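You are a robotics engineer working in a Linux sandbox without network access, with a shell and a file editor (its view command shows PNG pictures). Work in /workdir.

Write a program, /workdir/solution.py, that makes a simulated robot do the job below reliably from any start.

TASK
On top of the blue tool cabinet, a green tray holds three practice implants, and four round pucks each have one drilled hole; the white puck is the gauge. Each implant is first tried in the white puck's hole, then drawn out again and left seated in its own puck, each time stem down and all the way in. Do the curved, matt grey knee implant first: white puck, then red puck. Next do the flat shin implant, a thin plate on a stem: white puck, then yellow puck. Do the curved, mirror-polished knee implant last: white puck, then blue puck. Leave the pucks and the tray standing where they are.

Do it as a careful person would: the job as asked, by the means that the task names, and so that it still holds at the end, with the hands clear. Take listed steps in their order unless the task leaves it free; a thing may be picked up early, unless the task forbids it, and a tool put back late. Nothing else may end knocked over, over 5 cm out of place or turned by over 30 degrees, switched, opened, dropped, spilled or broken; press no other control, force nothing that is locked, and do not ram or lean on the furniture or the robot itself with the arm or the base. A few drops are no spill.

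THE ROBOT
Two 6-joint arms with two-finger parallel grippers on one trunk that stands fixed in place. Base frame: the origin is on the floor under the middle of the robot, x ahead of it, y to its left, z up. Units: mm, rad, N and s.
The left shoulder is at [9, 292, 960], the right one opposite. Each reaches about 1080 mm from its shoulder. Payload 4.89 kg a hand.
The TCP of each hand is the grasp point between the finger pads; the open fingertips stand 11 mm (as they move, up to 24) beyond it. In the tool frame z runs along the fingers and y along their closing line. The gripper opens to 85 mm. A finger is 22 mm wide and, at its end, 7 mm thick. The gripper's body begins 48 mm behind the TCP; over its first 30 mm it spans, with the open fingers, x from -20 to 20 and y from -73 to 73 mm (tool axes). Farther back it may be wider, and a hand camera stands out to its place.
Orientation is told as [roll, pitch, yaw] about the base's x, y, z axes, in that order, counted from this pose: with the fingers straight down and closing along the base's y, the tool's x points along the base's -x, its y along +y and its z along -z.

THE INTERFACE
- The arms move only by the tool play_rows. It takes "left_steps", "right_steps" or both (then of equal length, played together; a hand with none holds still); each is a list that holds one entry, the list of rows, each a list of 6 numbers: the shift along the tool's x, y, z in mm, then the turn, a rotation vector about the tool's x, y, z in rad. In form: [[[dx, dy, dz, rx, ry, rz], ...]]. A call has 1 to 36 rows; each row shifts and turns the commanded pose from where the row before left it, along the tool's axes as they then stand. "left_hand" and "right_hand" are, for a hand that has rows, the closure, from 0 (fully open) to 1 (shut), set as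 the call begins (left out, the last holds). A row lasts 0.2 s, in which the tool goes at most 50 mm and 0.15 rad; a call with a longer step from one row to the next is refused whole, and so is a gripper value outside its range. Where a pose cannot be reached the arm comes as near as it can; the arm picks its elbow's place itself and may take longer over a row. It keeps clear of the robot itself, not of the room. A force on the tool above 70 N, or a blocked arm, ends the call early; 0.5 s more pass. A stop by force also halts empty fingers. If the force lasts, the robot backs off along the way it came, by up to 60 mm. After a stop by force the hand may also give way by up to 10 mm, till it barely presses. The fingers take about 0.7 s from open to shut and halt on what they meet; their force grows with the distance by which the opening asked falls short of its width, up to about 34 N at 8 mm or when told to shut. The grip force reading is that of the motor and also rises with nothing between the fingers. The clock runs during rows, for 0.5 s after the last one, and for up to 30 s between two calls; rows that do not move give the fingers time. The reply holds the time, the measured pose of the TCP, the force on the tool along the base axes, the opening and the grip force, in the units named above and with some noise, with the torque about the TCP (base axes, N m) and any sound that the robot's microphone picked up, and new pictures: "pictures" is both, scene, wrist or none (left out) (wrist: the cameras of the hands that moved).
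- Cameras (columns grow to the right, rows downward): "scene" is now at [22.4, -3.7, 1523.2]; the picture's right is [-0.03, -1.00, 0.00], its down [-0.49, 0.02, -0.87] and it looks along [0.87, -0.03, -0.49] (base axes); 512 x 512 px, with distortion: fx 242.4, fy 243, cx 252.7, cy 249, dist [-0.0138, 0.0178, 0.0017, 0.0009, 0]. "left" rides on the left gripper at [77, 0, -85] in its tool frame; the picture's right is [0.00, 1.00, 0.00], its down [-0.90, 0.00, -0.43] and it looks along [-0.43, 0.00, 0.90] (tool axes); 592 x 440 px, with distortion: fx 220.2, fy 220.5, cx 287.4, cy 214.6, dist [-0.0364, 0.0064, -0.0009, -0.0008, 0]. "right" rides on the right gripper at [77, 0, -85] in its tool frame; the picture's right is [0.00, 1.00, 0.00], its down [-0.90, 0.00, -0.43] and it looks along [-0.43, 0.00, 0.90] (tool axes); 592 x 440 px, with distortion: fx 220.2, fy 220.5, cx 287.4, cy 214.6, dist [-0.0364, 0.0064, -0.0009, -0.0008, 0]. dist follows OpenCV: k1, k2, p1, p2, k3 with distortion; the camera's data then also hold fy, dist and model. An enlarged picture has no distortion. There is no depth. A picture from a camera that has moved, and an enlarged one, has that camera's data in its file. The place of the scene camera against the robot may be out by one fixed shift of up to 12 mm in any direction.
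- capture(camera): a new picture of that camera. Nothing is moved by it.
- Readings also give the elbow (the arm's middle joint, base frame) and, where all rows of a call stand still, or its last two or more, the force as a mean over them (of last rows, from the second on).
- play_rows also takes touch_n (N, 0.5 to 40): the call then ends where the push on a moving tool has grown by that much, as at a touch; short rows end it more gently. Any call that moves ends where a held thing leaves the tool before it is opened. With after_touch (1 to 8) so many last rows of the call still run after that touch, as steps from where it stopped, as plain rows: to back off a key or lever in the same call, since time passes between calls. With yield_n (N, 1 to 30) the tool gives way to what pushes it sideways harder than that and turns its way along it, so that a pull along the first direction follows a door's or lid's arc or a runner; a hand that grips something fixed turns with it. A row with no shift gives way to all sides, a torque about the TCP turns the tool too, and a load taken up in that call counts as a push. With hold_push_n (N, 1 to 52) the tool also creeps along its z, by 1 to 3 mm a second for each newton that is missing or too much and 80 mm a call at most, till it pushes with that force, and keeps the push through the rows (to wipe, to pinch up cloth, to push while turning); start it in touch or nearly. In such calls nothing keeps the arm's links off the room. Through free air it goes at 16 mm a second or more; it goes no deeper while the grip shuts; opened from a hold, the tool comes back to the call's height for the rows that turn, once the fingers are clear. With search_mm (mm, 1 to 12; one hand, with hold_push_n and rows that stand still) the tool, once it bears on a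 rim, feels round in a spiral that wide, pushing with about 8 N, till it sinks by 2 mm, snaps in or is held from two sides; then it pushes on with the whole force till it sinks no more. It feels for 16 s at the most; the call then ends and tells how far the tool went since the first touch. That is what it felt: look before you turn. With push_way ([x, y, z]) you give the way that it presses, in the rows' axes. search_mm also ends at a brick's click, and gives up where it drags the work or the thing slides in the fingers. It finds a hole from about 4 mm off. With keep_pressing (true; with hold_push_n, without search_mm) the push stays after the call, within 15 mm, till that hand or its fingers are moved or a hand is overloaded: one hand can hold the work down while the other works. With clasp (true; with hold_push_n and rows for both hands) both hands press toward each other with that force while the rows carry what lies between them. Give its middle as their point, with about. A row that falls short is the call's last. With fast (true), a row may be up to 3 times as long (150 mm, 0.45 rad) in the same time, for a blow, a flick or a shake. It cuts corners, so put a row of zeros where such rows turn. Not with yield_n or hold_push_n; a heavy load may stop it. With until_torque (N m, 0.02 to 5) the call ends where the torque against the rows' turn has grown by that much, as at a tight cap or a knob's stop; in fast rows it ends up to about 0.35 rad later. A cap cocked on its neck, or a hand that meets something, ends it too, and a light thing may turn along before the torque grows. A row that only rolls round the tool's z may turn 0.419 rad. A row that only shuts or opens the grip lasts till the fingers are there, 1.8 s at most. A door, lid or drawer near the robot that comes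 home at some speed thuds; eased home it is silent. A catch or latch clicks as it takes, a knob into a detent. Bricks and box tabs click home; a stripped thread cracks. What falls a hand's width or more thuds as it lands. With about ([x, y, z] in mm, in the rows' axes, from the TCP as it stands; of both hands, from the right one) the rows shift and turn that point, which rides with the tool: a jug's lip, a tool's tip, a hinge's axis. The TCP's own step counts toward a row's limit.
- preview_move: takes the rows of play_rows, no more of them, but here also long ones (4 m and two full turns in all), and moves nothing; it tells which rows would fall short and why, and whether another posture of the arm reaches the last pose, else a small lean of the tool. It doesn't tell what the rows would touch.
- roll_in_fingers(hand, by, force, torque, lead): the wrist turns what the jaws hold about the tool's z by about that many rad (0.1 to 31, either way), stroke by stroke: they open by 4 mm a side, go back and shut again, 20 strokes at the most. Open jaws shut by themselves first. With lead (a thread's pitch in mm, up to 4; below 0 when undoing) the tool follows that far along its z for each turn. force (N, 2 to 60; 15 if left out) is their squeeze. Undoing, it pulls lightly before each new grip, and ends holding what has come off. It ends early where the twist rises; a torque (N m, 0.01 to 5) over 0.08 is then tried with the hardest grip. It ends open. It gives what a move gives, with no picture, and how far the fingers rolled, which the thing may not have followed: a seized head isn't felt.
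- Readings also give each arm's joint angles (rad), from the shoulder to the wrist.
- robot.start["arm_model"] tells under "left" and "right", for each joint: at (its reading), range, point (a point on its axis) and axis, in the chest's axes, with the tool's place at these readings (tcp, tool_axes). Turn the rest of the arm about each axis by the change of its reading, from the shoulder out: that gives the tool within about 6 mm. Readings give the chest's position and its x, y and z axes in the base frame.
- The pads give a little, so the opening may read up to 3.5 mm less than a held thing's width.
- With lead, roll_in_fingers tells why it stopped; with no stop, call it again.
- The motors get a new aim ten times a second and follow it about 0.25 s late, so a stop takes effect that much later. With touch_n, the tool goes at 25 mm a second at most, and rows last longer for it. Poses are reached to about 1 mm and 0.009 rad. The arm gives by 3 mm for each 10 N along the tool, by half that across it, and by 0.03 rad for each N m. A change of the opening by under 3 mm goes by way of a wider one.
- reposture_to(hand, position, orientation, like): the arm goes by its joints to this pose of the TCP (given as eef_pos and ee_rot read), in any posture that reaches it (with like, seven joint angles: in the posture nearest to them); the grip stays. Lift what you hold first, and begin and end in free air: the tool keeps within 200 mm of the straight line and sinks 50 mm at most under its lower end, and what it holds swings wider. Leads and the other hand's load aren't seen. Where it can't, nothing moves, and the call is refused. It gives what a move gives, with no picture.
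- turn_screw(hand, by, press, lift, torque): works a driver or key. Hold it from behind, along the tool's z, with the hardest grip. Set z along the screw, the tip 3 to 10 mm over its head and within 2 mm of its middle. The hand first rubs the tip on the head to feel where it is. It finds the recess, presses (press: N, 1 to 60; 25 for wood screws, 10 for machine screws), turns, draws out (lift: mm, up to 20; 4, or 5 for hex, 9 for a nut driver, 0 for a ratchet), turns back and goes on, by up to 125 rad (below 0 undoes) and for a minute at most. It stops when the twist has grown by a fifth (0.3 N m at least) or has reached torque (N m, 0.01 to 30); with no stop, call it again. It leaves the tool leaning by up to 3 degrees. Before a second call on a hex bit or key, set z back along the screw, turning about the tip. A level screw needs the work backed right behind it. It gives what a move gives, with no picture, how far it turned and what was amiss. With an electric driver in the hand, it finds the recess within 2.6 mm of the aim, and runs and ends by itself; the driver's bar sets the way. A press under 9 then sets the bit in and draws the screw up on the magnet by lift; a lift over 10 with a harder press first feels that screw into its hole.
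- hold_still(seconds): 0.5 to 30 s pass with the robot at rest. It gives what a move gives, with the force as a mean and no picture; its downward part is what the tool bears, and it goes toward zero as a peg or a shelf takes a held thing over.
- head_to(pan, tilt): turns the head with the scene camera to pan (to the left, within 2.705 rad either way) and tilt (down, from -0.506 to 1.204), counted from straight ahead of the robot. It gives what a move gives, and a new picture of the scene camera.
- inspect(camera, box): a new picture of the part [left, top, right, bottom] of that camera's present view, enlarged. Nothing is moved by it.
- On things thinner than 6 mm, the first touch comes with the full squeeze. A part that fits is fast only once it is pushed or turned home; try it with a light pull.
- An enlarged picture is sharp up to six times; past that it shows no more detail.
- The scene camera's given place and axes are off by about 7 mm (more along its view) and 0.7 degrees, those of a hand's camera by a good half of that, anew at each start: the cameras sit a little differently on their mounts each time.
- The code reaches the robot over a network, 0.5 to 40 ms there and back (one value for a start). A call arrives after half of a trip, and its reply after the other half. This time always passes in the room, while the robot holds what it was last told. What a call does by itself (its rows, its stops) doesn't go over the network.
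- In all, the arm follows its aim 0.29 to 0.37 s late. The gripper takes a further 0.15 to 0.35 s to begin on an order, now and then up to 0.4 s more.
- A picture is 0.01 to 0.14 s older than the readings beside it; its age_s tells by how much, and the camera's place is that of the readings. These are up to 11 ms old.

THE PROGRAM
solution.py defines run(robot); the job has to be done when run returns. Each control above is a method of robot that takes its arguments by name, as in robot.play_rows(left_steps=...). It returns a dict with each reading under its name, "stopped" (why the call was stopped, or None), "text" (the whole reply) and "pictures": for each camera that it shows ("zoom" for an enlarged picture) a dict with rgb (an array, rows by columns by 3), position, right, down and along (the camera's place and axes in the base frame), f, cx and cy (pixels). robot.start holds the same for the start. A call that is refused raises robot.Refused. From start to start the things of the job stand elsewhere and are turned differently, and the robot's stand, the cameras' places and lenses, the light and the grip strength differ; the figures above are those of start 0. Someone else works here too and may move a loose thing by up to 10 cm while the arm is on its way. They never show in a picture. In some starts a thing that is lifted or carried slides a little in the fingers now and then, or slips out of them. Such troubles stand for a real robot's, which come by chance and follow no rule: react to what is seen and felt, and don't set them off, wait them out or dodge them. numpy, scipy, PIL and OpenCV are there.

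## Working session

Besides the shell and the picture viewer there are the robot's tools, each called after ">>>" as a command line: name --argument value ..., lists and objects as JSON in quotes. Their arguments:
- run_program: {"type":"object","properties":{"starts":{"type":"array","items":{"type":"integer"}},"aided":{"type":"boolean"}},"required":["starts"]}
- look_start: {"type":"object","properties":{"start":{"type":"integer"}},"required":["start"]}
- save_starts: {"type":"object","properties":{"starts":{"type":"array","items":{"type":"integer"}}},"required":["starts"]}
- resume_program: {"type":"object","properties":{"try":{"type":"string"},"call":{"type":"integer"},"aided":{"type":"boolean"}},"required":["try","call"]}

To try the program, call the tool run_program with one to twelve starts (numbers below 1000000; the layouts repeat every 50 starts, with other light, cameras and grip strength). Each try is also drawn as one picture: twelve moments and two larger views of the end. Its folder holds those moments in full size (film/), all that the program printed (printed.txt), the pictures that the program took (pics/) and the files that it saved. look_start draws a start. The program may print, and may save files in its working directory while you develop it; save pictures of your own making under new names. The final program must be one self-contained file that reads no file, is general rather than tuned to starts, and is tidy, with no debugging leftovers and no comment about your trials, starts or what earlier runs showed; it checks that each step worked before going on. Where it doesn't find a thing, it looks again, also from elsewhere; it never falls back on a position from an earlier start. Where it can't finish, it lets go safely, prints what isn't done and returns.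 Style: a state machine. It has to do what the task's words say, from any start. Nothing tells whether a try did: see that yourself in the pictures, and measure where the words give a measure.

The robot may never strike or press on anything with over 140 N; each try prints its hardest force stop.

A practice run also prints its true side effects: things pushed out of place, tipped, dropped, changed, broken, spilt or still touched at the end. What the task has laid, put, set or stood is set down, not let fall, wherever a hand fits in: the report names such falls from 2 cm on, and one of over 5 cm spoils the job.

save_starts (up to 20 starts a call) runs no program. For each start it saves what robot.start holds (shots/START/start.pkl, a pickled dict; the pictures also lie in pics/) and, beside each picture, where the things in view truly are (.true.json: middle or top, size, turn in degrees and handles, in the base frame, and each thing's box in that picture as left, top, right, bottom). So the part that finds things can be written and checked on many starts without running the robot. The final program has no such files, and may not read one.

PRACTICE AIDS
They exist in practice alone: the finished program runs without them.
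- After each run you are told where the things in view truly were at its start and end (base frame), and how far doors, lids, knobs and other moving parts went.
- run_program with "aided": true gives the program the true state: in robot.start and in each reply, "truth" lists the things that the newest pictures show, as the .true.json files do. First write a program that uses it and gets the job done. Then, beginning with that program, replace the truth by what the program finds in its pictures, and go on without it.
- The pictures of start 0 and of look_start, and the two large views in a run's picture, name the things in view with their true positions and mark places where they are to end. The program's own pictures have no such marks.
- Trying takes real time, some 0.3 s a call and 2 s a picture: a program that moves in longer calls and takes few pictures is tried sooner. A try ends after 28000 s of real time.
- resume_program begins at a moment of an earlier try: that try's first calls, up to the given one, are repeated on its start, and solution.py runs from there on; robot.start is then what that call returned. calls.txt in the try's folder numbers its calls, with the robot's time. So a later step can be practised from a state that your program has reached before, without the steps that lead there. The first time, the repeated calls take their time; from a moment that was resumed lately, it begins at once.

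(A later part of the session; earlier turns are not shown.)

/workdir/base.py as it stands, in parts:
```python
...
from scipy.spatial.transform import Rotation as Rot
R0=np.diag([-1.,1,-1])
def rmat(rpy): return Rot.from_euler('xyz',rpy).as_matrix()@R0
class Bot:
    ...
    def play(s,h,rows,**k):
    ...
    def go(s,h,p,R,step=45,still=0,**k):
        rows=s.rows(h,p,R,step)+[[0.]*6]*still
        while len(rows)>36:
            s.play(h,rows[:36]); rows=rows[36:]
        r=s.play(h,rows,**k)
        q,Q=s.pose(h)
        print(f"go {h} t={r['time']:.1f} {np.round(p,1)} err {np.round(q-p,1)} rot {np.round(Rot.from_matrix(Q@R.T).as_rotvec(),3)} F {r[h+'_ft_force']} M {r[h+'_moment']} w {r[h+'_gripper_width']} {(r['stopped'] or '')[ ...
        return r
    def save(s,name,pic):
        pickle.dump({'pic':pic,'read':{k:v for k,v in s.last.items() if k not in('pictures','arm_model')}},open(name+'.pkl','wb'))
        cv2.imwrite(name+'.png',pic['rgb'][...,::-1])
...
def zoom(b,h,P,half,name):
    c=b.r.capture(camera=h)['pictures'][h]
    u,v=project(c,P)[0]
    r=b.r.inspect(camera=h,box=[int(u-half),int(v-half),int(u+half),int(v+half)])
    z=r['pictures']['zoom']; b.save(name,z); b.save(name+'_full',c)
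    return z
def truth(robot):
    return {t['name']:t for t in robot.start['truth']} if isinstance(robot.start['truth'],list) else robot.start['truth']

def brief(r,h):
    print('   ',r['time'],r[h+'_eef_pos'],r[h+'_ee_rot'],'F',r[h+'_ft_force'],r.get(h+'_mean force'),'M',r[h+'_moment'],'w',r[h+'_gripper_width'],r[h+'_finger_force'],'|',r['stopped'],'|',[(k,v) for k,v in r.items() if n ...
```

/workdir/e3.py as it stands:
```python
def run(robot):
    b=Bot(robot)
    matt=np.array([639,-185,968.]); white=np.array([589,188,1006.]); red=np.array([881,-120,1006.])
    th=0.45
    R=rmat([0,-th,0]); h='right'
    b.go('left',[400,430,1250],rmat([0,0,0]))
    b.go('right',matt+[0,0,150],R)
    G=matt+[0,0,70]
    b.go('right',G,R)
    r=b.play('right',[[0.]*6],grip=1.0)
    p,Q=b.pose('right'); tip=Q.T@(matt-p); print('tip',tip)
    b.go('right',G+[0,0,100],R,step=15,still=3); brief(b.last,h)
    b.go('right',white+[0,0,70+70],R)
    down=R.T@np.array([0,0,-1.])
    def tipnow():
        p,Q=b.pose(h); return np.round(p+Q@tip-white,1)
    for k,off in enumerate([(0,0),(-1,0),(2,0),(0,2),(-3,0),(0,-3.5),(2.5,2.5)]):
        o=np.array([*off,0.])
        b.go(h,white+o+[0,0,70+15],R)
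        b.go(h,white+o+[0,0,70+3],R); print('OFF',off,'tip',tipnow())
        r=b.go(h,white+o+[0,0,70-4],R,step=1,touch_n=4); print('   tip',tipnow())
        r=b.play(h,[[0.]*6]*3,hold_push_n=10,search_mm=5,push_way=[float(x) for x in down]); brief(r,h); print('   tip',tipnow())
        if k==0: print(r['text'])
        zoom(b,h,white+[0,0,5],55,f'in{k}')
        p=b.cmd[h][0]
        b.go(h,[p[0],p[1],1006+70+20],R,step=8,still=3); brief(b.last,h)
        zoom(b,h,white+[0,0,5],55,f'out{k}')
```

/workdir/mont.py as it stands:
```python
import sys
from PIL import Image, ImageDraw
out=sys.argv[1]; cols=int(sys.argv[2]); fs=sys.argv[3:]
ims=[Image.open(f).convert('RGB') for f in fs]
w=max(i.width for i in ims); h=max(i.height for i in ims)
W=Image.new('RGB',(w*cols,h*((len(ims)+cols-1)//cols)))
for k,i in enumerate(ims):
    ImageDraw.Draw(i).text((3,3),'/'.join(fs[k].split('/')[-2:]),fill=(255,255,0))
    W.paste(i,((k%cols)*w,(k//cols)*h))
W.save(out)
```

```bash
cd /workdir/runs/005_start0; cut -c1-260 printed.txt | head -14; ls film
```

```text
go left t=2.1 [ 400  430 1250] err [ 0.5 -2.6 -1.2] rot [-0.005  0.     0.   ] F [0.1, 0.1, -0.2] M [-0.04, 0.0, 0.01] w 85.3 
go right t=4.3 [ 639. -185. 1118.] err [ 0.  -1.5 -0.5] rot [0.    0.002 0.   ] F [1.0, 0.1, 0.6] M [-0.03, 0.01, 0.0] w 85.2 
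go right t=5.4 [ 639. -185. 1038.] err [ 1.3  0.5 -1.2] rot [ 0.    -0.002  0.   ] F [-0.5, 0.8, 0.6] M [0.04, 0.0, -0.03] w 85.2 
tip [30.84829537 -0.6227786  61.38871899]
go right t=10.1 [ 639. -185. 1138.] err [ 0.5 -0.4  0.8] rot [ 0.    -0.006  0.   ] F [0.2, 0.2, -0.3] M [0.0, -0.03, 0.01] w 0.0 stopped in row 10 (right hand)
    10.1 [639.5, -185.4, 1138.8] [0.0, -0.456, 0.0] F [0.2, 0.2, -0.3] [0.04, 0.2, 0.11] M [0.0, -0.03, 0.01] w 0.0 25.8 | stopped in row 10 (right hand): the held thing left the tool; the commanded pose is now the measured one | [('stopped in row 10 (right ha
go right t=13.6 [ 589.  188. 1146.] err [ 1.6 -2.1  1.5] rot [ 0.    -0.006  0.   ] F [0.8, -0.8, 0.5] M [0.0, -0.01, 0.01] w 0.0 
go right t=14.8 [ 589.  188. 1091.] err [ 0.8 -0.7 -0.6] rot [ 0.002 -0.006  0.001] F [1.6, -0.6, 0.0] M [0.0, -0.01, -0.04] w 0.0 
go right t=16.7 [ 589.  188. 1079.] err [ 0.9  0.1 -0.6] rot [ 0.    -0.006  0.   ] F [0.4, -0.2, 0.1] M [0.03, 0.02, 0.03] w 0.0 
OFF (0, 0) tip [ 0.2 -0.5  3.7]
go right t=18.8 [ 589.  188. 1072.] err [ 0.8 -1.1 -1.2] rot [ 0.    -0.006  0.   ] F [0.0, -0.3, 0.4] M [-0.01, 0.01, 0.01] w 0.0 
   tip [ 0.1 -1.7 -3.9]
    38.7 [584.2, 188.2, 1027.8] [0.002, -0.462, -0.002] F [-0.1, -1.8, 7.1] [-0.03, -0.1, 6.9] M [-0.05, -0.08, -0.03] w 0.0 23.7 | None | [('the right tool went since the first touch', [-5.1, 0.5, -1.9])]
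   tip [ -5.1  -0.3 -46.9]
00_0s.png
01_5s.png
02_19s.png
03_39s.png
04_44s.png
05_71s.png
06_93s.png
07_119s.png
08_126s.png
09_146s.png
10_186s.png
11_189s.png
```

View /workdir/runs/005_start0/film.png

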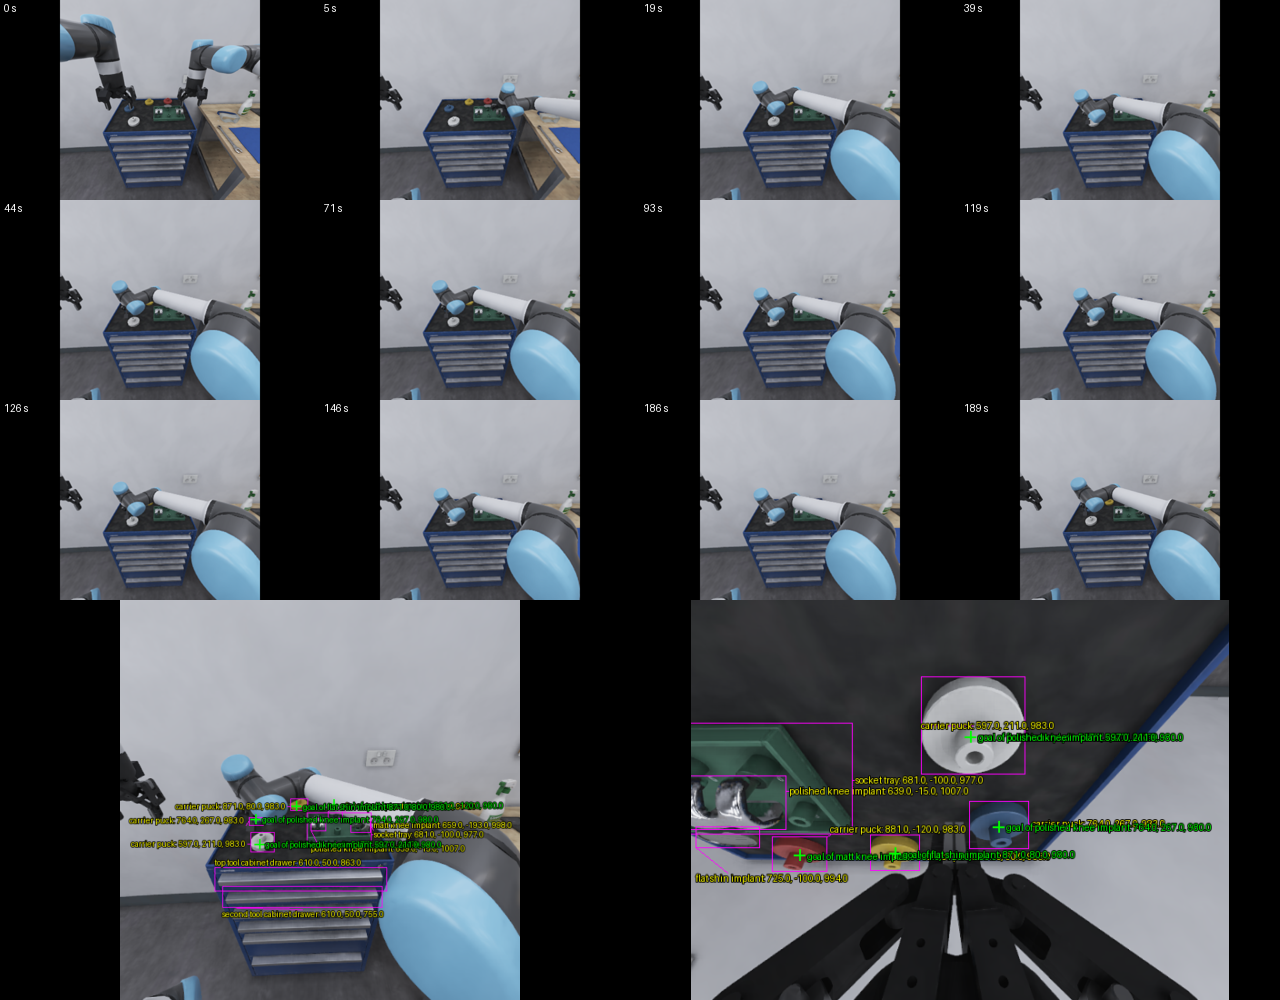

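```bash
cd /workdir; cat > e4.py <<'E'
def run(robot):
    b=Bot(robot); T=truth(robot)
    th=0.45
    R=rmat([0,-th,0]); h='right'
    b.go('left',[400,430,1250],rmat([0,0,0]))
    matt=np.array(T['matt knee implant']['centre']); matt[2]=968
    b.go('right',matt+[0,0,150],R)
    G=matt+[0,0,70]
    for k in range(3):
        b.go('right',G,R,grip=0.0)
        r=b.play('right',[[0.]*6],grip=1.0); brief(r,h)
        for z in (20,40,60,100):
            b.go('right',G+[0,0,z],R,step=15,still=2,pictures='wrist' if z==100 else 'none'); brief(b.last,h)
            if b.last['right_gripper_width']<30: 
                zoom(b,h,matt+[0,0,30],90,'lost'); return
        b.go('right',G+[0,300,100],R); brief(b.last,h)
        if b.last['right_gripper_width']<30: return
        b.go('right',G+[0,0,100],R); brief(b.last,h)
        if b.last['right_gripper_width']<30: return
        b.go('right',G+[0,0,32],R,pictures='wrist')
        b.go('right',G+[0,0,0],R,step=5,touch_n=8)
        if b.last['right_eef_pos'][2]>1042: return
        b.play('right',[[0.]*6],grip=0.0)
        b.go('right',G+[0,0,30],R)
E
sed -i 's/    print(.   .,r\[.time.\]/    print("   ",r["time"]/' base.py
python3 - <<'E'
s=open('/workdir/base.py').read()
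s=s.replace("""'|',[(k,v) for k,v in r.items() if not k.startswith(('left_','right_','chest','head','right joints','left joints')) and k not in ('text','pictures','time','stopped','truth')])""","""'|',[(k,v) for k,v in r.items() if not k.startswith(('left_','right_','chest','head','right joints','left joints','stopped')) and k not in ('text','pictures','time','stopped','truth')])""")
open('/workdir/base.py','w').write(s)
E
cat base.py e4.py > solution.py
```

```text
(no output)
```

>>> run_program --starts '[0,1,2,3]' --aided true

```text
start 0: the program ran to its end; ended at 21 s after 12 calls; force stops 0; side effects: casting is still touched; picture: runs/006_start0/film.png
truly, at the start (base frame, mm): matt knee implant middle [639.0, -185.0, 1007.0], turned 90.0 degrees; white puck socket top [589.0, 188.0, 980.0], turned -174.0 degrees; red puck socket top [881.0, -120.0, 980.0], turned 90.0 degrees; flat shin implant middle [725.0, -100.0, 994.0], turned 90.0 degrees; yellow puck socket top [871.0, 80.0, 980.0], turned 90.0 degrees; polished knee implant middle [639.0, -15.0, 1007.0], turned 90.0 degrees; blue puck socket top [764.0, 267.0, 980.0], turned -153.0 degrees; socket tray middle [681.0, -100.0, 977.0], turned 90.0 degrees; carrier puck middle [589.0, 188.0, 983.0], turned -174.0 degrees
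truly, at the end (base frame, mm): matt knee implant middle [638.0, -184.0, 1032.0], turned 90.0 degrees; white puck socket top [589.0, 188.0, 980.0], turned -174.0 degrees; red puck socket top [881.0, -120.0, 980.0], turned 90.0 degrees; flat shin implant middle [725.0, -100.0, 994.0], turned 90.0 degrees; yellow puck socket top [871.0, 80.0, 980.0], turned 90.0 degrees; polished knee implant middle [639.0, -15.0, 1007.0], turned 90.0 degrees; blue puck socket top [764.0, 267.0, 980.0], turned -153.0 degrees; socket tray middle [681.0, -100.0, 977.0], turned 90.0 degrees; carrier puck middle [881.0, -120.0, 983.0], turned 90.0 degrees; top tool cabinet drawer middle [610.0, 50.0, 863.0], slid to 0.0 (shut 0.0, open 375.0); carrier puck middle [871.0, 80.0, 983.0], turned 90.0 degrees; socket switch middle [936.0, -335.0, 1217.0], turned to -7.0 degrees (shut -7.0, open 7.0); second socket switch middle [936.0, -365.0, 1217.0], turned to 7.0 degrees (shut -7.0, open 7.0); carrier puck middle [589.0, 188.0, 983.0], turned -174.0 degrees; second tool cabinet drawer middle [610.0, 50.0, 755.0], slid to 0.0 (shut 0.0, open 375.0); big spanner middle [480.0, -540.0, 885.0], turned -178.0 degrees
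truly, parts that move: top tool cabinet drawer slides from 0 (shut) to 375 (open) mm: 0 at the start, 0 to 0 on the way, 0 at the end; second tool cabinet drawer slides from 0 (shut) to 375 (open) mm: 0 at the start, 0 to 0 on the way, 0 at the end; second socket switch turns from -7 (shut) to 7 (open) degrees: 7 at the start, 7 to 7 on the way, 7 at the end; socket switch turns from -7 (shut) to 7 (open) degrees: -7 at the start, -7 to -7 on the way, -7 at the end
go left t=2.2 [ 400  430 1250] err [ 0.8 -2.4 -0.9] rot [-0.005  0.     0.   ] F [0.1, 0.0, -0.1] M [-0.03, 0.0, 0.01] w 85.3 
go right t=4.1 [ 639. -185. 1118.] err [ 0.4 -1.3 -0.6] rot [-0.003  0.005  0.001] F [1.2, 0.1, 0.6] M [-0.03, 0.02, 0.0] w 85.2 
go right t=5.2 [ 639. -185. 1038.] err [ 0.8  0.3 -1. ] rot [-0.004 -0.     0.   ] F [-0.5, 0.8, 0.6] M [0.04, 0.0, -0.03] w 85.2 
    7.4 [639.9, -184.7, 1036.9] [-0.004, -0.45, 0.002] F [1.4, -0.3, 0.5] [-0.01, 0.01, 0.02] M [0.0, -0.01, 0.0] w 59.4 33.9 | None | []
go right t=8.9 [ 639. -185. 1058.] err [ 0.4  0.9 -0.4] rot [-0.003  0.002 -0.   ] F [0.5, -0.1, -2.8] M [0.02, 0.03, -0.01] w 59.4 
    8.9 [639.4, -184.1, 1057.6] [-0.003, -0.448, 0.001] F [0.5, -0.1, -2.8] [0.08, -0.11, -3.05] M [0.02, 0.03, -0.01] w 59.4 33.8 | None | []
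go right t=10.5 [ 639. -185. 1078.] err [-0.1  0.8  0.2] rot [-0.003  0.002 -0.   ] F [-0.3, 0.7, -3.7] M [0.01, 0.0, -0.02] w 59.4 
    10.5 [638.9, -184.2, 1078.2] [-0.003, -0.448, 0.001] F [-0.3, 0.7, -3.7] [0.07, -0.09, -3.09] M [0.01, 0.0, -0.02] w 59.4 34.2 | None | []
go right t=12.0 [ 639. -185. 1098.] err [-0.1  0.7 -0.6] rot [-0.003  0.002 -0.   ] F [-0.9, -0.5, -3.6] M [0.01, 0.0, 0.01] w 59.4 
    12.0 [638.9, -184.3, 1097.4] [-0.003, -0.448, 0.001] F [-0.9, -0.5, -3.6] [0.17, -0.29, -2.77] M [0.01, 0.0, 0.01] w 59.4 33.8 | None | []
go right t=13.7 [ 639. -185. 1138.] err [-0.5 -0.3 -1.4] rot [-0.003 -0.    -0.   ] F [0.1, -0.7, -3.0] M [0.0, 0.0, 0.02] w 59.4 
    13.7 [638.5, -185.3, 1136.6] [-0.003, -0.45, 0.001] F [0.1, -0.7, -3.0] [-0.14, -0.12, -3.26] M [0.0, 0.0, 0.02] w 59.4 33.5 | None | []
go right t=15.8 [ 639.  115. 1138.] err [-0.7 -1.  -2. ] rot [-0.004  0.002  0.   ] F [0.2, -0.3, -2.5] M [-0.04, 0.02, -0.01] w 59.9 
    15.8 [638.3, 114.0, 1136.0] [-0.004, -0.448, 0.002] F [0.2, -0.3, -2.5] None M [-0.04, 0.02, -0.01] w 59.9 33.3 | None | []
go right t=18.0 [ 639. -185. 1138.] err [ 0.3  3.  -1.6] rot [ 0.001 -0.002  0.002] F [-0.2, 0.5, -4.4] M [0.02, -0.02, 0.01] w 59.9 
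    18.0 [639.3, -182.0, 1136.4] [0.001, -0.452, 0.002] F [-0.2, 0.5, -4.4] None M [0.02, -0.02, 0.01] w 59.9 33.2 | None | []
go right t=19.1 [ 639. -185. 1070.] err [-1.1  1.2 -1.2] rot [ 0.001 -0.002  0.002] F [0.6, 0.1, -2.9] M [0.02, 0.01, 0.0] w 59.9 
go right t=20.5 [ 639. -185. 1038.] err [-0.6  0.8 24.7] rot [0.001 0.    0.002] F [1.0, 0.0, -2.3] M [-0.01, 0.05, -0.02] w 59.9 stopped in row 4 (right hand):

start 1: the program ran to its end; ended at 59 s after 38 calls; force stops 0; side effects: none; picture: runs/006_start1/film.png
truly, at the start (base frame, mm): matt knee implant middle [593.0, -285.0, 1007.0], turned 90.0 degrees; white puck socket top [533.0, 46.0, 980.0], turned -146.0 degrees; red puck socket top [808.0, -251.0, 980.0], turned -151.0 degrees; flat shin implant middle [679.0, -200.0, 994.0], turned 90.0 degrees; yellow puck socket top [823.0, -70.0, 980.0], turned -7.0 degrees; polished knee implant middle [593.0, -115.0, 1007.0], turned 90.0 degrees; blue puck socket top [747.0, 118.0, 980.0], turned 29.0 degrees; socket tray middle [635.0, -200.0, 977.0], turned 90.0 degrees; carrier puck middle [533.0, 46.0, 983.0], turned -146.0 degrees; carrier puck middle [808.0, -251.0, 983.0], turned -151.0 degrees; top tool cabinet drawer middle [560.0, -50.0, 863.0], slid to 0.0 (shut 0.0, open 375.0); carrier puck middle [747.0, 118.0, 983.0], turned 29.0 degrees
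truly, at the end (base frame, mm): matt knee implant middle [592.0, -285.0, 1007.0], turned 90.0 degrees; white puck socket top [533.0, 46.0, 980.0], turned -146.0 degrees; red puck socket top [808.0, -251.0, 980.0], turned -151.0 degrees; flat shin implant middle [679.0, -200.0, 994.0], turned 90.0 degrees; yellow puck socket top [823.0, -70.0, 980.0], turned -7.0 degrees; polished knee implant middle [593.0, -115.0, 1007.0], turned 90.0 degrees; blue puck socket top [747.0, 118.0, 980.0], turned 29.0 degrees; socket tray middle [635.0, -200.0, 977.0], turned 90.0 degrees; carrier puck middle [808.0, -251.0, 983.0], turned -151.0 degrees; top tool cabinet drawer middle [560.0, -50.0, 863.0], slid to 0.0 (shut 0.0, open 375.0); carrier puck middle [823.0, -70.0, 983.0], turned -7.0 degrees; carrier puck middle [533.0, 46.0, 983.0], turned -146.0 degrees; socket switch middle [886.0, -435.0, 1217.0], turned to -7.0 degrees (shut -7.0, open 7.0); second tool cabinet drawer middle [560.0, -50.0, 755.0], slid to 0.0 (shut 0.0, open 375.0); big spanner middle [430.0, -640.0, 885.0], turned -178.0 degrees; carrier puck middle [747.0, 118.0, 983.0], turned 29.0 degrees
truly, parts that move: top tool cabinet drawer slides from 0 (shut) to 375 (open) mm: 0 at the start, 0 to 0 on the way, 0 at the end; second tool cabinet drawer slides from 0 (shut) to 375 (open) mm: 0 at the start, 0 to 0 on the way, 0 at the end; socket switch turns from -7 (shut) to 7 (open) degrees: -7 at the start, -7 to -7 on the way, -7 at the end
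go right t=38.6 [ 593. -285. 1038.] err [-0.4  0.2 -0.4] rot [0.    0.003 0.   ] F [-0.2, 0.2, -2.3] M [0.01, 0.0, 0.01] w 59.8 
go right t=40.6 [ 593. -285. 1068.] err [-1.6  0.5 -0.7] rot [0.    0.001 0.   ] F [0.0, 0.0, -0.3] M [0.0, -0.02, 0.03] w 85.3 
go right t=41.5 [ 593. -285. 1038.] err [-1.   0.4 -0.3] rot [0.    0.001 0.   ] F [-0.4, -0.1, 0.0] M [-0.03, 0.0, -0.01] w 85.3 
    43.5 [592.0, -284.6, 1037.7] [0.0, -0.449, 0.0] F [-0.1, 0.1, 0.1] [0.01, 0.04, 0.1] M [0.03, -0.01, 0.0] w 60.2 19.4 | None | []
go right t=44.9 [ 593. -285. 1058.] err [-1.4  0.3  0. ] rot [0.    0.001 0.   ] F [0.7, 0.8, -3.3] M [0.03, 0.0, 0.02] w 60.2 
    44.9 [591.6, -284.7, 1058.0] [0.0, -0.449, 0.0] F [0.7, 0.8, -3.3] [-0.14, -0.39, -3.04] M [0.03, 0.0, 0.02] w 60.2 20.0 | None | []
go right t=46.4 [ 593. -285. 1078.] err [-0.9  0.6 -0.8] rot [0.    0.001 0.   ] F [-1.0, 0.2, -3.0] M [-0.01, 0.01, -0.02] w 60.2 
    46.4 [592.1, -284.4, 1077.2] [0.0, -0.449, 0.0] F [-1.0, 0.2, -3.0] [-0.16, -0.03, -2.63] M [-0.01, 0.01, -0.02] w 60.2 19.3 | None | []
go right t=47.8 [ 593. -285. 1098.] err [-0.5  0.4 -0.9] rot [0.    0.001 0.   ] F [-0.7, -0.1, -3.0] M [0.01, -0.01, 0.0] w 60.2 
    47.8 [592.5, -284.6, 1097.1] [0.0, -0.449, 0.0] F [-0.7, -0.1, -3.0] [-0.15, 0.16, -2.87] M [0.01, -0.01, 0.0] w 60.2 20.0 | None | []
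go right t=49.4 [ 593. -285. 1138.] err [-0.8  0.5 -0.5] rot [0.    0.001 0.   ] F [-0.1, 0.1, -2.9] M [0.0, -0.02, -0.02] w 60.2 
    49.4 [592.2, -284.5, 1137.5] [0.0, -0.449, 0.0] F [-0.1, 0.1, -2.9] [0.16, 0.07, -3.01] M [0.0, -0.02, -0.02] w 60.2 20.3 | None | []
go right t=51.5 [ 593.   15. 1138.] err [-1.1  0.1 -0.6] rot [0.    0.001 0.   ] F [-0.6, -0.7, -3.0] M [0.0, 0.03, 0.03] w 60.2 
    51.5 [591.9, 15.1, 1137.4] [0.0, -0.449, 0.0] F [-0.6, -0.7, -3.0] None M [0.0, 0.03, 0.03] w 60.2 20.1 | None | []
go right t=53.5 [ 593. -285. 1138.] err [-1.7  0.5 -0.5] rot [0.    0.001 0.   ] F [-0.6, -0.6, -3.3] M [-0.02, 0.03, -0.05] w 60.2 
    53.5 [591.3, -284.5, 1137.5] [0.0, -0.449, 0.0] F [-0.6, -0.6, -3.3] None M [-0.02, 0.03, -0.05] w 60.2 19.1 | None | []
go right t=54.5 [ 593. -285. 1070.] err [-0.8  0.8 -0.1] rot [0.    0.001 0.   ] F [0.1, 0.4, -2.3] M [0.02, 0.01, 0.01] w 60.2 
go right t=56.6 [ 593. -285. 1038.] err [-1.3  0.1 -0.1] rot [0.    0.001 0.   ] F [0.4, -0.1, -1.7] M [-0.01, -0.02, -0.02] w 60.2 
go right t=58.8 [ 593. -285. 1068.] err [-2.1  0.  -0.4] rot [0.    0.001 0.   ] F [-0.3, -0.2, 0.5] M [0.01, -0.02, 0.0] w 85.2

start 2: the program ran to its end; ended at 39 s after 24 calls; force stops 0; side effects: casting is still touched; picture: runs/006_start2/film.png
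truly, at the start (base frame, mm): matt knee implant middle [629.0, -185.0, 1007.0], turned 90.0 degrees; white puck socket top [628.0, 191.0, 980.0], turned -9.0 degrees; red puck socket top [838.0, -149.0, 980.0], turned -21.0 degrees; flat shin implant middle [715.0, -100.0, 994.0], turned 90.0 degrees; yellow puck socket top [834.0, 82.0, 980.0], turned -6.0 degrees; polished knee implant middle [629.0, -15.0, 1007.0], turned 90.0 degrees; blue puck socket top [790.0, 245.0, 980.0], turned 127.0 degrees; carrier puck middle [628.0, 191.0, 983.0], turned -9.0 degrees; socket tray middle [671.0, -100.0, 977.0], turned 90.0 degrees; top tool cabinet drawer middle [610.0, 50.0, 863.0], slid to 0.0 (shut 0.0, open 375.0); carrier puck middle [790.0, 245.0, 983.0], turned 127.0 degrees
truly, at the end (base frame, mm): matt knee implant middle [630.0, -183.0, 1033.0], turned 90.0 degrees; white puck socket top [628.0, 191.0, 980.0], turned -9.0 degrees; red puck socket top [838.0, -149.0, 980.0], turned -21.0 degrees; flat shin implant middle [715.0, -100.0, 994.0], turned 90.0 degrees; yellow puck socket top [834.0, 82.0, 980.0], turned -6.0 degrees; polished knee implant middle [629.0, -15.0, 1007.0], turned 90.0 degrees; blue puck socket top [790.0, 245.0, 980.0], turned 127.0 degrees; socket tray middle [671.0, -100.0, 977.0], turned 90.0 degrees; carrier puck middle [838.0, -149.0, 983.0], turned -21.0 degrees; top tool cabinet drawer middle [610.0, 50.0, 863.0], slid to 0.0 (shut 0.0, open 375.0); carrier puck middle [834.0, 82.0, 983.0], turned -6.0 degrees; carrier puck middle [628.0, 191.0, 983.0], turned -9.0 degrees; second tool cabinet drawer middle [610.0, 50.0, 755.0], slid to 0.0 (shut 0.0, open 375.0); big spanner middle [480.0, -540.0, 885.0], turned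 -178.0 degrees
truly, parts that move: top tool cabinet drawer slides from 0 (shut) to 375 (open) mm: 0 at the start, 0 to 0 on the way, 0 at the end; second tool cabinet drawer slides from 0 (shut) to 375 (open) mm: 0 at the start, 0 to 0 on the way, 0 at the end
 [0.5, 1.0, -3.3] M [-0.02, 0.01, -0.03] w 60.1 
go right t=19.9 [ 629. -185. 1038.] err [ 0.  -0.2 -0.5] rot [-0.     0.     0.002] F [-0.5, -0.7, -1.0] M [0.04, 0.07, -0.01] w 60.1 
go right t=22.0 [ 629. -185. 1068.] err [-0.2 -0.3 -1. ] rot [-0.     0.     0.002] F [0.1, 0.1, 0.2] M [0.0, 0.01, -0.01] w 85.0 
go right t=22.8 [ 629. -185. 1038.] err [-0.7  0.  -0.2] rot [-0.     0.     0.002] F [-0.2, -0.5, -0.2] M [0.01, 0.02, 0.0] w 85.0 
    24.8 [628.3, -185.2, 1037.8] [-0.002, -0.452, 0.0] F [0.8, 0.6, -0.9] [0.06, -0.25, 0.1] M [0.02, 0.01, 0.01] w 60.0 20.9 | None | []
go right t=26.2 [ 629. -185. 1058.] err [-1.2 -0.1  0.1] rot [-0.002 -0.     0.001] F [-0.6, 0.4, -2.8] M [-0.02, 0.01, -0.01] w 60.0 
    26.2 [627.8, -185.1, 1058.1] [-0.002, -0.45, 0.002] F [-0.6, 0.4, -2.8] [-0.15, -0.13, -3.15] M [-0.02, 0.01, -0.01] w 60.0 21.0 | None | []
go right t=27.6 [ 629. -185. 1078.] err [-0.1 -0.9 -0.3] rot [-0.002 -0.     0.001] F [-1.1, 0.3, -4.0] M [-0.04, 0.01, 0.0] w 60.0 
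    27.6 [628.9, -185.9, 1077.7] [-0.002, -0.45, 0.002] F [-1.1, 0.3, -4.0] [0.07, 0.0, -2.94] M [-0.04, 0.01, 0.0] w 60.0 21.2 | None | []
go right t=29.1 [ 629. -185. 1098.] err [-0.6  0.1  0.1] rot [-0.002  0.    -0.001] F [1.2, -0.3, -3.3] M [0.01, 0.0, 0.0] w 60.0 
    29.1 [628.4, -184.9, 1098.1] [-0.002, -0.45, 0.0] F [1.2, -0.3, -3.3] [-0.04, -0.04, -2.75] M [0.01, 0.0, 0.0] w 60.0 20.6 | None | []
go right t=30.7 [ 629. -185. 1138.] err [-0.7 -0.1  0.2] rot [-0.002 -0.     0.001] F [-0.2, 0.1, -3.0] M [0.02, 0.01, 0.0] w 60.0 
    30.7 [628.3, -185.1, 1138.2] [-0.002, -0.45, 0.002] F [-0.2, 0.1, -3.0] [-0.17, -0.03, -3.12] M [0.02, 0.01, 0.0] w 60.0 20.9 | None | []
go right t=33.6 [ 629.  115. 1138.] err [-1.7 -2.8 -1.1] rot [-0.002 -0.     0.001] F [-0.4, -0.5, -3.9] M [0.0, -0.02, 0.01] w 60.0 
    33.6 [627.3, 112.2, 1136.9] [-0.002, -0.45, 0.002] F [-0.4, -0.5, -3.9] None M [0.0, -0.02, 0.01] w 60.0 20.7 | None | []
go right t=36.5 [ 629. -185. 1138.] err [-2.3  0.6 -0.8] rot [-0.002 -0.     0.001] F [-0.4, -0.4, -3.4] M [-0.01, 0.01, 0.0] w 60.0 
    36.5 [626.7, -184.4, 1137.2] [-0.002, -0.45, 0.002] F [-0.4, -0.4, -3.4] None M [-0.01, 0.01, 0.0] w 60.0 21.0 | None | []
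go right t=37.5 [ 629. -185. 1070.] err [-0.8  2.1 -1.3] rot [-0.002 -0.002  0.001] F [0.3, 0.0, -2.6] M [-0.01, 0.03, -0.06] w 60.0 
go right t=38.8 [ 629. -185. 1038.] err [-0.4  1.8 26. ] rot [-0.002 -0.     0.001] F [0.2, -0.4, -2.0] M [0.01, 0.02, 0.0] w 60.0 stopped in row 4 (right hand):

start 3: the program ran to its end; ended at 20 s after 12 calls; force stops 0; side effects: casting is still touched; picture: runs/006_start3/film.png
truly, at the start (base frame, mm): matt knee implant middle [578.0, -317.0, 1007.0], turned 90.0 degrees; white puck socket top [600.0, 48.0, 980.0], turned 90.0 degrees; red puck socket top [820.0, -252.0, 980.0], turned 90.0 degrees; flat shin implant middle [664.0, -232.0, 994.0], turned 90.0 degrees; yellow puck socket top [802.0, -69.0, 980.0], turned -122.0 degrees; polished knee implant middle [578.0, -147.0, 1007.0], turned 90.0 degrees; blue puck socket top [757.0, 67.0, 980.0], turned -88.0 degrees; carrier puck middle [600.0, 48.0, 983.0], turned 90.0 degrees; socket tray middle [620.0, -232.0, 977.0], turned 90.0 degrees; carrier puck middle [757.0, 67.0, 983.0], turned -88.0 degrees; top tool cabinet drawer middle [610.0, -50.0, 863.0], slid to 0.0 (shut 0.0, open 375.0); carrier puck middle [820.0, -252.0, 983.0], turned 90.0 degrees
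truly, at the end (base frame, mm): matt knee implant middle [576.0, -317.0, 1033.0], turned 90.0 degrees; white puck socket top [600.0, 48.0, 980.0], turned 90.0 degrees; red puck socket top [820.0, -252.0, 980.0], turned 90.0 degrees; flat shin implant middle [663.0, -232.0, 994.0], turned 90.0 degrees; yellow puck socket top [802.0, -69.0, 980.0], turned -122.0 degrees; polished knee implant middle [577.0, -147.0, 1007.0], turned 90.0 degrees; blue puck socket top [757.0, 67.0, 980.0], turned -88.0 degrees; socket tray middle [619.0, -232.0, 977.0], turned 90.0 degrees; carrier puck middle [820.0, -252.0, 983.0], turned 90.0 degrees; top tool cabinet drawer middle [610.0, -50.0, 863.0], slid to 0.0 (shut 0.0, open 375.0); carrier puck middle [802.0, -69.0, 983.0], turned -122.0 degrees; carrier puck middle [600.0, 48.0, 983.0], turned 90.0 degrees; big spanner middle [480.0, -640.0, 885.0], turned -178.0 degrees; second tool cabinet drawer middle [610.0, -50.0, 755.0], slid to 0.0 (shut 0.0, open 375.0); carrier puck middle [757.0, 67.0, 983.0], turned -88.0 degrees
truly, parts that move: top tool cabinet drawer slides from 0 (shut) to 375 (open) mm: 0 at the start, 0 to 0 on the way, 0 at the end; second tool cabinet drawer slides from 0 (shut) to 375 (open) mm: 0 at the start, 0 to 0 on the way, 0 at the end
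go left t=2.2 [ 400  430 1250] err [ 0.1 -0.6  0.8] rot [-0.003 -0.002 -0.   ] F [0.1, 0.4, -0.4] M [-0.01, 0.0, 0.04] w 85.2 
go right t=3.8 [ 578. -317. 1118.] err [0.3 0.9 1.9] rot [-0.002  0.    -0.003] F [0.4, -0.8, -0.5] M [-0.01, 0.0, -0.02] w 85.3 
go right t=4.9 [ 578. -317. 1038.] err [1.1 0.6 0.6] rot [-0.    -0.004 -0.002] F [-0.1, -0.3, -0.2] M [0.01, -0.02, 0.01] w 85.3 
    7.2 [579.1, -316.5, 1038.5] [0.0, -0.454, -0.002] F [0.3, 1.0, 2.1] [0.05, -0.12, 1.42] M [0.02, 0.0, -0.03] w 59.8 28.2 | None | []
go right t=8.7 [ 578. -317. 1058.] err [-0.1 -0.2 -0.3] rot [-0.    -0.004 -0.002] F [0.0, 0.4, -3.4] M [0.02, 0.02, -0.01] w 59.8 
    8.7 [577.9, -317.2, 1057.7] [0.0, -0.454, -0.002] F [0.0, 0.4, -3.4] [0.03, 0.02, -3.08] M [0.02, 0.02, -0.01] w 59.8 27.7 | None | []
go right t=10.2 [ 578. -317. 1078.] err [-0.1  0.  -1. ] rot [-0.    -0.004 -0.002] F [0.6, 0.0, -3.5] M [0.01, 0.01, 0.02] w 59.8 
    10.2 [577.9, -317.0, 1077.0] [0.0, -0.454, -0.002] F [0.6, 0.0, -3.5] [-0.27, 0.32, -2.91] M [0.01, 0.01, 0.02] w 59.8 28.2 | None | []
go right t=11.8 [ 578. -317. 1098.] err [-0.6  0.1 -0.2] rot [-0.    -0.004 -0.002] F [0.4, -0.4, -2.4] M [-0.02, 0.03, 0.0] w 59.8 
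    11.8 [577.4, -316.9, 1097.8] [0.0, -0.454, -0.002] F [0.4, -0.4, -2.4] [-0.31, -0.06, -2.96] M [-0.02, 0.03, 0.0] w 59.8 27.5 | None | []
go right t=13.5 [ 578. -317. 1138.] err [ 0.3  1.5 -0.7] rot [-0.    -0.004 -0.002] F [-0.3, -0.2, -2.8] M [0.03, 0.01, 0.01] w 59.8 
    13.5 [578.3, -315.5, 1137.3] [0.0, -0.454, -0.002] F [-0.3, -0.2, -2.8] [-0.36, -0.1, -2.85] M [0.03, 0.01, 0.01] w 59.8 27.7 | None | []
go right t=15.8 [ 578.  -17. 1138.] err [-1.6  0.6  0.3] rot [-0.002 -0.004 -0.003] F [0.0, -0.4, -3.0] M [0.0, 0.01, 0.03] w 59.8 
    15.8 [576.4, -16.4, 1138.3] [-0.002, -0.454, -0.002] F [0.0, -0.4, -3.0] None M [0.0, 0.01, 0.03] w 59.8 28.1 | None | []
go right t=17.9 [ 578. -317. 1138.] err [ 0.6 -0.3 -0.6] rot [-0.    -0.004 -0.002] F [0.7, -0.4, -2.6] M [0.0, 0.0, 0.0] w 59.8 
    17.9 [578.6, -317.3, 1137.4] [0.0, -0.454, -0.002] F [0.7, -0.4, -2.6] None M [0.0, 0.0, 0.0] w 59.8 27.6 | None | []
go right t=19.1 [ 578. -317. 1070.] err [-1.  -0.5 -1.1] rot [-0.002 -0.004 -0.003] F [-0.3, -0.1, -3.4] M [-0.02, 0.0, 0.0] w 59.8 
go right t=20.5 [ 578. -317. 1038.] err [-0.1  0.3 25.8] rot [-0.    -0.002 -0.002] F [-0.1, -0.2, -3.5] M [-0.02, 0.07, 0.0] w 59.8 stopped in row 4 (right hand):
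```

```bash
cd /workdir; python3 - <<'E'
s=open('base.py').read()
s=s.replace("R0=np.diag","import builtins\ndef print(*a,**k):\n    with open('log.txt','a') as f: builtins.print(*a,file=f)\nR0=np.diag",1)
open('base.py','w').write(s)
s=open('e3.py').read()
s=s.replace("    b.go('right',white+[0,0,70+70],R)","    if b.last['right_gripper_width']<30: zoom(b,h,matt+[0,0,30],90,'lost'); return\n    b.go('right',white+[0,0,70+70],R)")
s=s.replace("        o=np.array([*off,0.])","        o=np.array([*off,0.])\n        if b.last['right_gripper_width']<30: return")
open('e3.py','w').write(s)
E
cat base.py e3.py > solution.py
```

```text
(no output)
```

>>> run_program --starts '[0]'

```text
start 0: the program ran to its end; ended at 143 s after 69 calls; force stops 0; side effects: casting is still touched; picture: runs/007_start0/film.png
truly, at the start (base frame, mm): matt knee implant middle [639.0, -185.0, 1007.0], turned 90.0 degrees; white puck socket top [589.0, 188.0, 980.0], turned -174.0 degrees; red puck socket top [881.0, -120.0, 980.0], turned 90.0 degrees; flat shin implant middle [725.0, -100.0, 994.0], turned 90.0 degrees; yellow puck socket top [871.0, 80.0, 980.0], turned 90.0 degrees; polished knee implant middle [639.0, -15.0, 1007.0], turned 90.0 degrees; blue puck socket top [764.0, 267.0, 980.0], turned -153.0 degrees; socket tray middle [681.0, -100.0, 977.0], turned 90.0 degrees; carrier puck middle [589.0, 188.0, 983.0], turned -174.0 degrees
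truly, at the end (base frame, mm): matt knee implant middle [581.0, 192.0, 1070.0], turned 90.0 degrees; white puck socket top [566.0, 189.0, 980.0], turned -174.0 degrees; red puck socket top [881.0, -120.0, 980.0], turned 90.0 degrees; flat shin implant middle [725.0, -100.0, 994.0], turned 90.0 degrees; yellow puck socket top [871.0, 80.0, 980.0], turned 90.0 degrees; polished knee implant middle [639.0, -15.0, 1007.0], turned 90.0 degrees; blue puck socket top [764.0, 267.0, 980.0], turned -153.0 degrees; carrier puck middle [566.0, 189.0, 983.0], turned -174.0 degrees; carrier puck middle [764.0, 267.0, 983.0], turned -153.0 degrees; top tool cabinet drawer middle [610.0, 50.0, 863.0], slid to 0.0 (shut 0.0, open 375.0); carrier puck middle [871.0, 80.0, 983.0], turned 90.0 degrees; socket tray middle [681.0, -100.0, 977.0], turned 90.0 degrees; second tool cabinet drawer middle [610.0, 50.0, 755.0], slid to 0.0 (shut 0.0, open 375.0); carrier puck middle [881.0, -120.0, 983.0], turned 90.0 degrees
truly, parts that move: top tool cabinet drawer slides from 0 (shut) to 375 (open) mm: 0 at the start, 0 to 0 on the way, 0 at the end; second tool cabinet drawer slides from 0 (shut) to 375 (open) mm: 0 at the start, 0 to 0 on the way, 0 at the end; third tool cabinet drawer slides from 0 (shut) to 375 (open) mm: 0 at the start, 0 to 0 on the way, 0 at the end
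```

```bash
cd /workdir/runs/007_start0; grep -v "^left_\|^right_j\|^chest\|^head\|elbow\|^right_" log.txt | grep -v "^go" | cut -c1-330 | sed 's/the commanded pose is now the measured one//' ; python3 ../../mont.py ../../pics/a.png 4 in0.png out0.png in1.png out1.png in2.png out2.png in3.png out3.png; python3 -c "
from PIL import Image
i=Image.open('../../pics/a.png'); i.resize((i.width*2//3,i.height*2//3)).save('../../pics/a.png')"
```

```text
tip [30.59181998 -0.62280919 61.40401175]
    10.3 [640.1, -185.4, 1138.2] [0.0, -0.452, 0.0] F [0.5, -0.1, -2.8] [-0.04, 0.03, -2.98] M [0.02, 0.02, -0.01] w 60.0 33.7 | None | []
OFF (0, 0) tip [ 0.5 -0.4  3.7]
   tip [-0.3 -1.2 -0.1]
    37.8 [591.7, 192.4, 1048.7] [0.003, -0.451, 0.0] F [-2.1, -0.3, 5.4] [-0.18, -0.19, 4.31] M [0.02, 0.14, -0.02] w 60.0 33.8 | None | [('the right tool went since the first touch', [2.2, 4.9, -0.2])]
   tip [  1.9   4.  -25.9]
time: 37.8
right joints allow a turn about the tool's z of: [2.269, -3.665]
the right tool went since the first touch: [2.2, 4.9, -0.2]
    40.5 [592.8, 192.4, 1091.1] [0.0, -0.453, 0.0] F [-0.6, 0.3, -3.6] [0.08, 0.19, -3.09] M [-0.01, -0.02, -0.01] w 60.0 33.7 | None | []
OFF (-1, 0) tip [-0.2 -1.4  0.4]
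   tip [-0.9 -1.2 -0.1]
    61.5 [585.3, 184.2, 1066.2] [0.0, -0.451, 0.0] F [0.4, -0.5, -1.8] [0.34, 0.17, 4.54] M [0.01, -0.01, 0.03] w 60.0 33.3 | stopped in row 3 (right hand): it sank and bears again, or is held from two sides;  | [('the right tool went since the first touch', [-3.3, -2.9, -8.0])]
   tip [-4.5 -4.4 -8.4]
    63.8 [584.9, 184.4, 1096.7] [0.0, -0.453, 0.0] F [-0.4, -0.1, -2.7] [0.0, 0.1, -2.81] M [0.02, 0.02, -0.04] w 60.0 33.8 | None | []
OFF (2, 0) tip [ 0.3 -0.3  5.7]
   tip [ 1.6  0.1 -2.1]
    78.5 [591.2, 183.8, 1057.9] [0.007, -0.452, -0.004] F [-1.1, -0.9, -2.0] [0.16, 0.08, 4.16] M [0.01, -0.05, -0.02] w 59.5 32.9 | stopped in row 3 (right hand): it sank and bears again, or is held from two sides;  | [('the right tool went since the first touch', [0.0, -4.4, -9.8])]
   tip [  1.5  -4.4 -16.7]
    81.0 [590.9, 183.7, 1095.6] [0.007, -0.451, -0.004] F [-0.3, -0.1, -2.5] [0.1, -0.27, -2.63] M [0.0, -0.01, 0.0] w 59.5 32.7 | None | []
OFF (0, 2) tip [-1.5  0.9  4.8]
   tip [-1.   2.1 -1.9]
    92.1 [590.8, 192.7, 1057.9] [0.009, -0.45, 0.0] F [-0.8, 0.1, -0.3] [-0.14, -0.66, 3.95] M [-0.01, -0.01, 0.0] w 59.5 32.8 | stopped in row 3 (right hand): it sank and bears again, or is held from two sides;  | [('the right tool went since the first touch', [1.9, 2.2, -9.0])]
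   tip [  1.    4.6 -16.7]
    94.5 [590.0, 193.0, 1096.2] [0.009, -0.449, 0.0] F [0.3, -0.5, -2.9] [0.01, 0.05, -2.78] M [-0.02, 0.02, -0.01] w 59.5 32.4 | None | []
OFF (-3, 0) tip [-4.4 -0.6  3.7]
   tip [-3.8 -0.7 -2.4]
    106.3 [589.9, 187.8, 1058.0] [0.016, -0.448, -0.007] F [-0.7, 0.2, -0.9] [0.23, -0.09, 4.24] M [0.04, -0.07, -0.04] w 59.5 32.8 | stopped in row 3 (right hand): it sank and bears again, or is held from two sides;  | [('the right tool went since the first touch', [3.4, 0.4, -8.8])]
   tip [ -0.1   0.2 -16.6]
    108.7 [590.3, 187.7, 1095.1] [0.015, -0.447, -0.005] F [0.7, 0.0, -2.1] [0.33, 0.07, -2.8] M [-0.01, 0.02, 0.01] w 59.5 32.5 | None | []
OFF (0, -3.5) tip [-0.9 -3.5  4.4]
   tip [-0.9 -3.1 -3.1]
    116.7 [589.4, 185.0, 1057.8] [0.016, -0.443, -0.009] F [-1.0, -0.2, -1.5] [0.11, 0.5, 2.68] M [0.0, -0.06, -0.02] w 59.5 33.1 | stopped in row 3 (right hand): it sank and bears again, or is held from two sides;  | [('the right tool went since the first touch', [0.1, 0.3, -8.1])]
   tip [ -0.9  -2.6 -16.8]
    119.1 [589.8, 183.7, 1096.2] [0.016, -0.442, -0.007] F [-0.4, -0.3, -3.1] [-0.17, -0.17, -2.86] M [-0.04, 0.01, 0.0] w 59.5 32.5 | None | []
OFF (2.5, 2.5) tip [1.1 1.6 4.4]
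   tip [ 1.1  2.4 -2. ]
    140.9 [587.0, 193.4, 1066.6] [0.014, -0.438, -0.005] F [-0.8, -1.8, 5.8] [0.09, -0.06, 4.66] M [-0.12, 0.21, 0.02] w 59.5 32.7 | None | [('the right tool went since the first touch', [-4.7, 3.3, -0.3])]
   tip [-3.7  5.6 -8. ]
    143.2 [588.5, 192.5, 1092.5] [0.016, -0.442, -0.007] F [0.0, -0.4, -3.2] [-0.16, -0.06, -3.04] M [-0.03, -0.01, 0.01] w 59.5 31.9 | None | []
```

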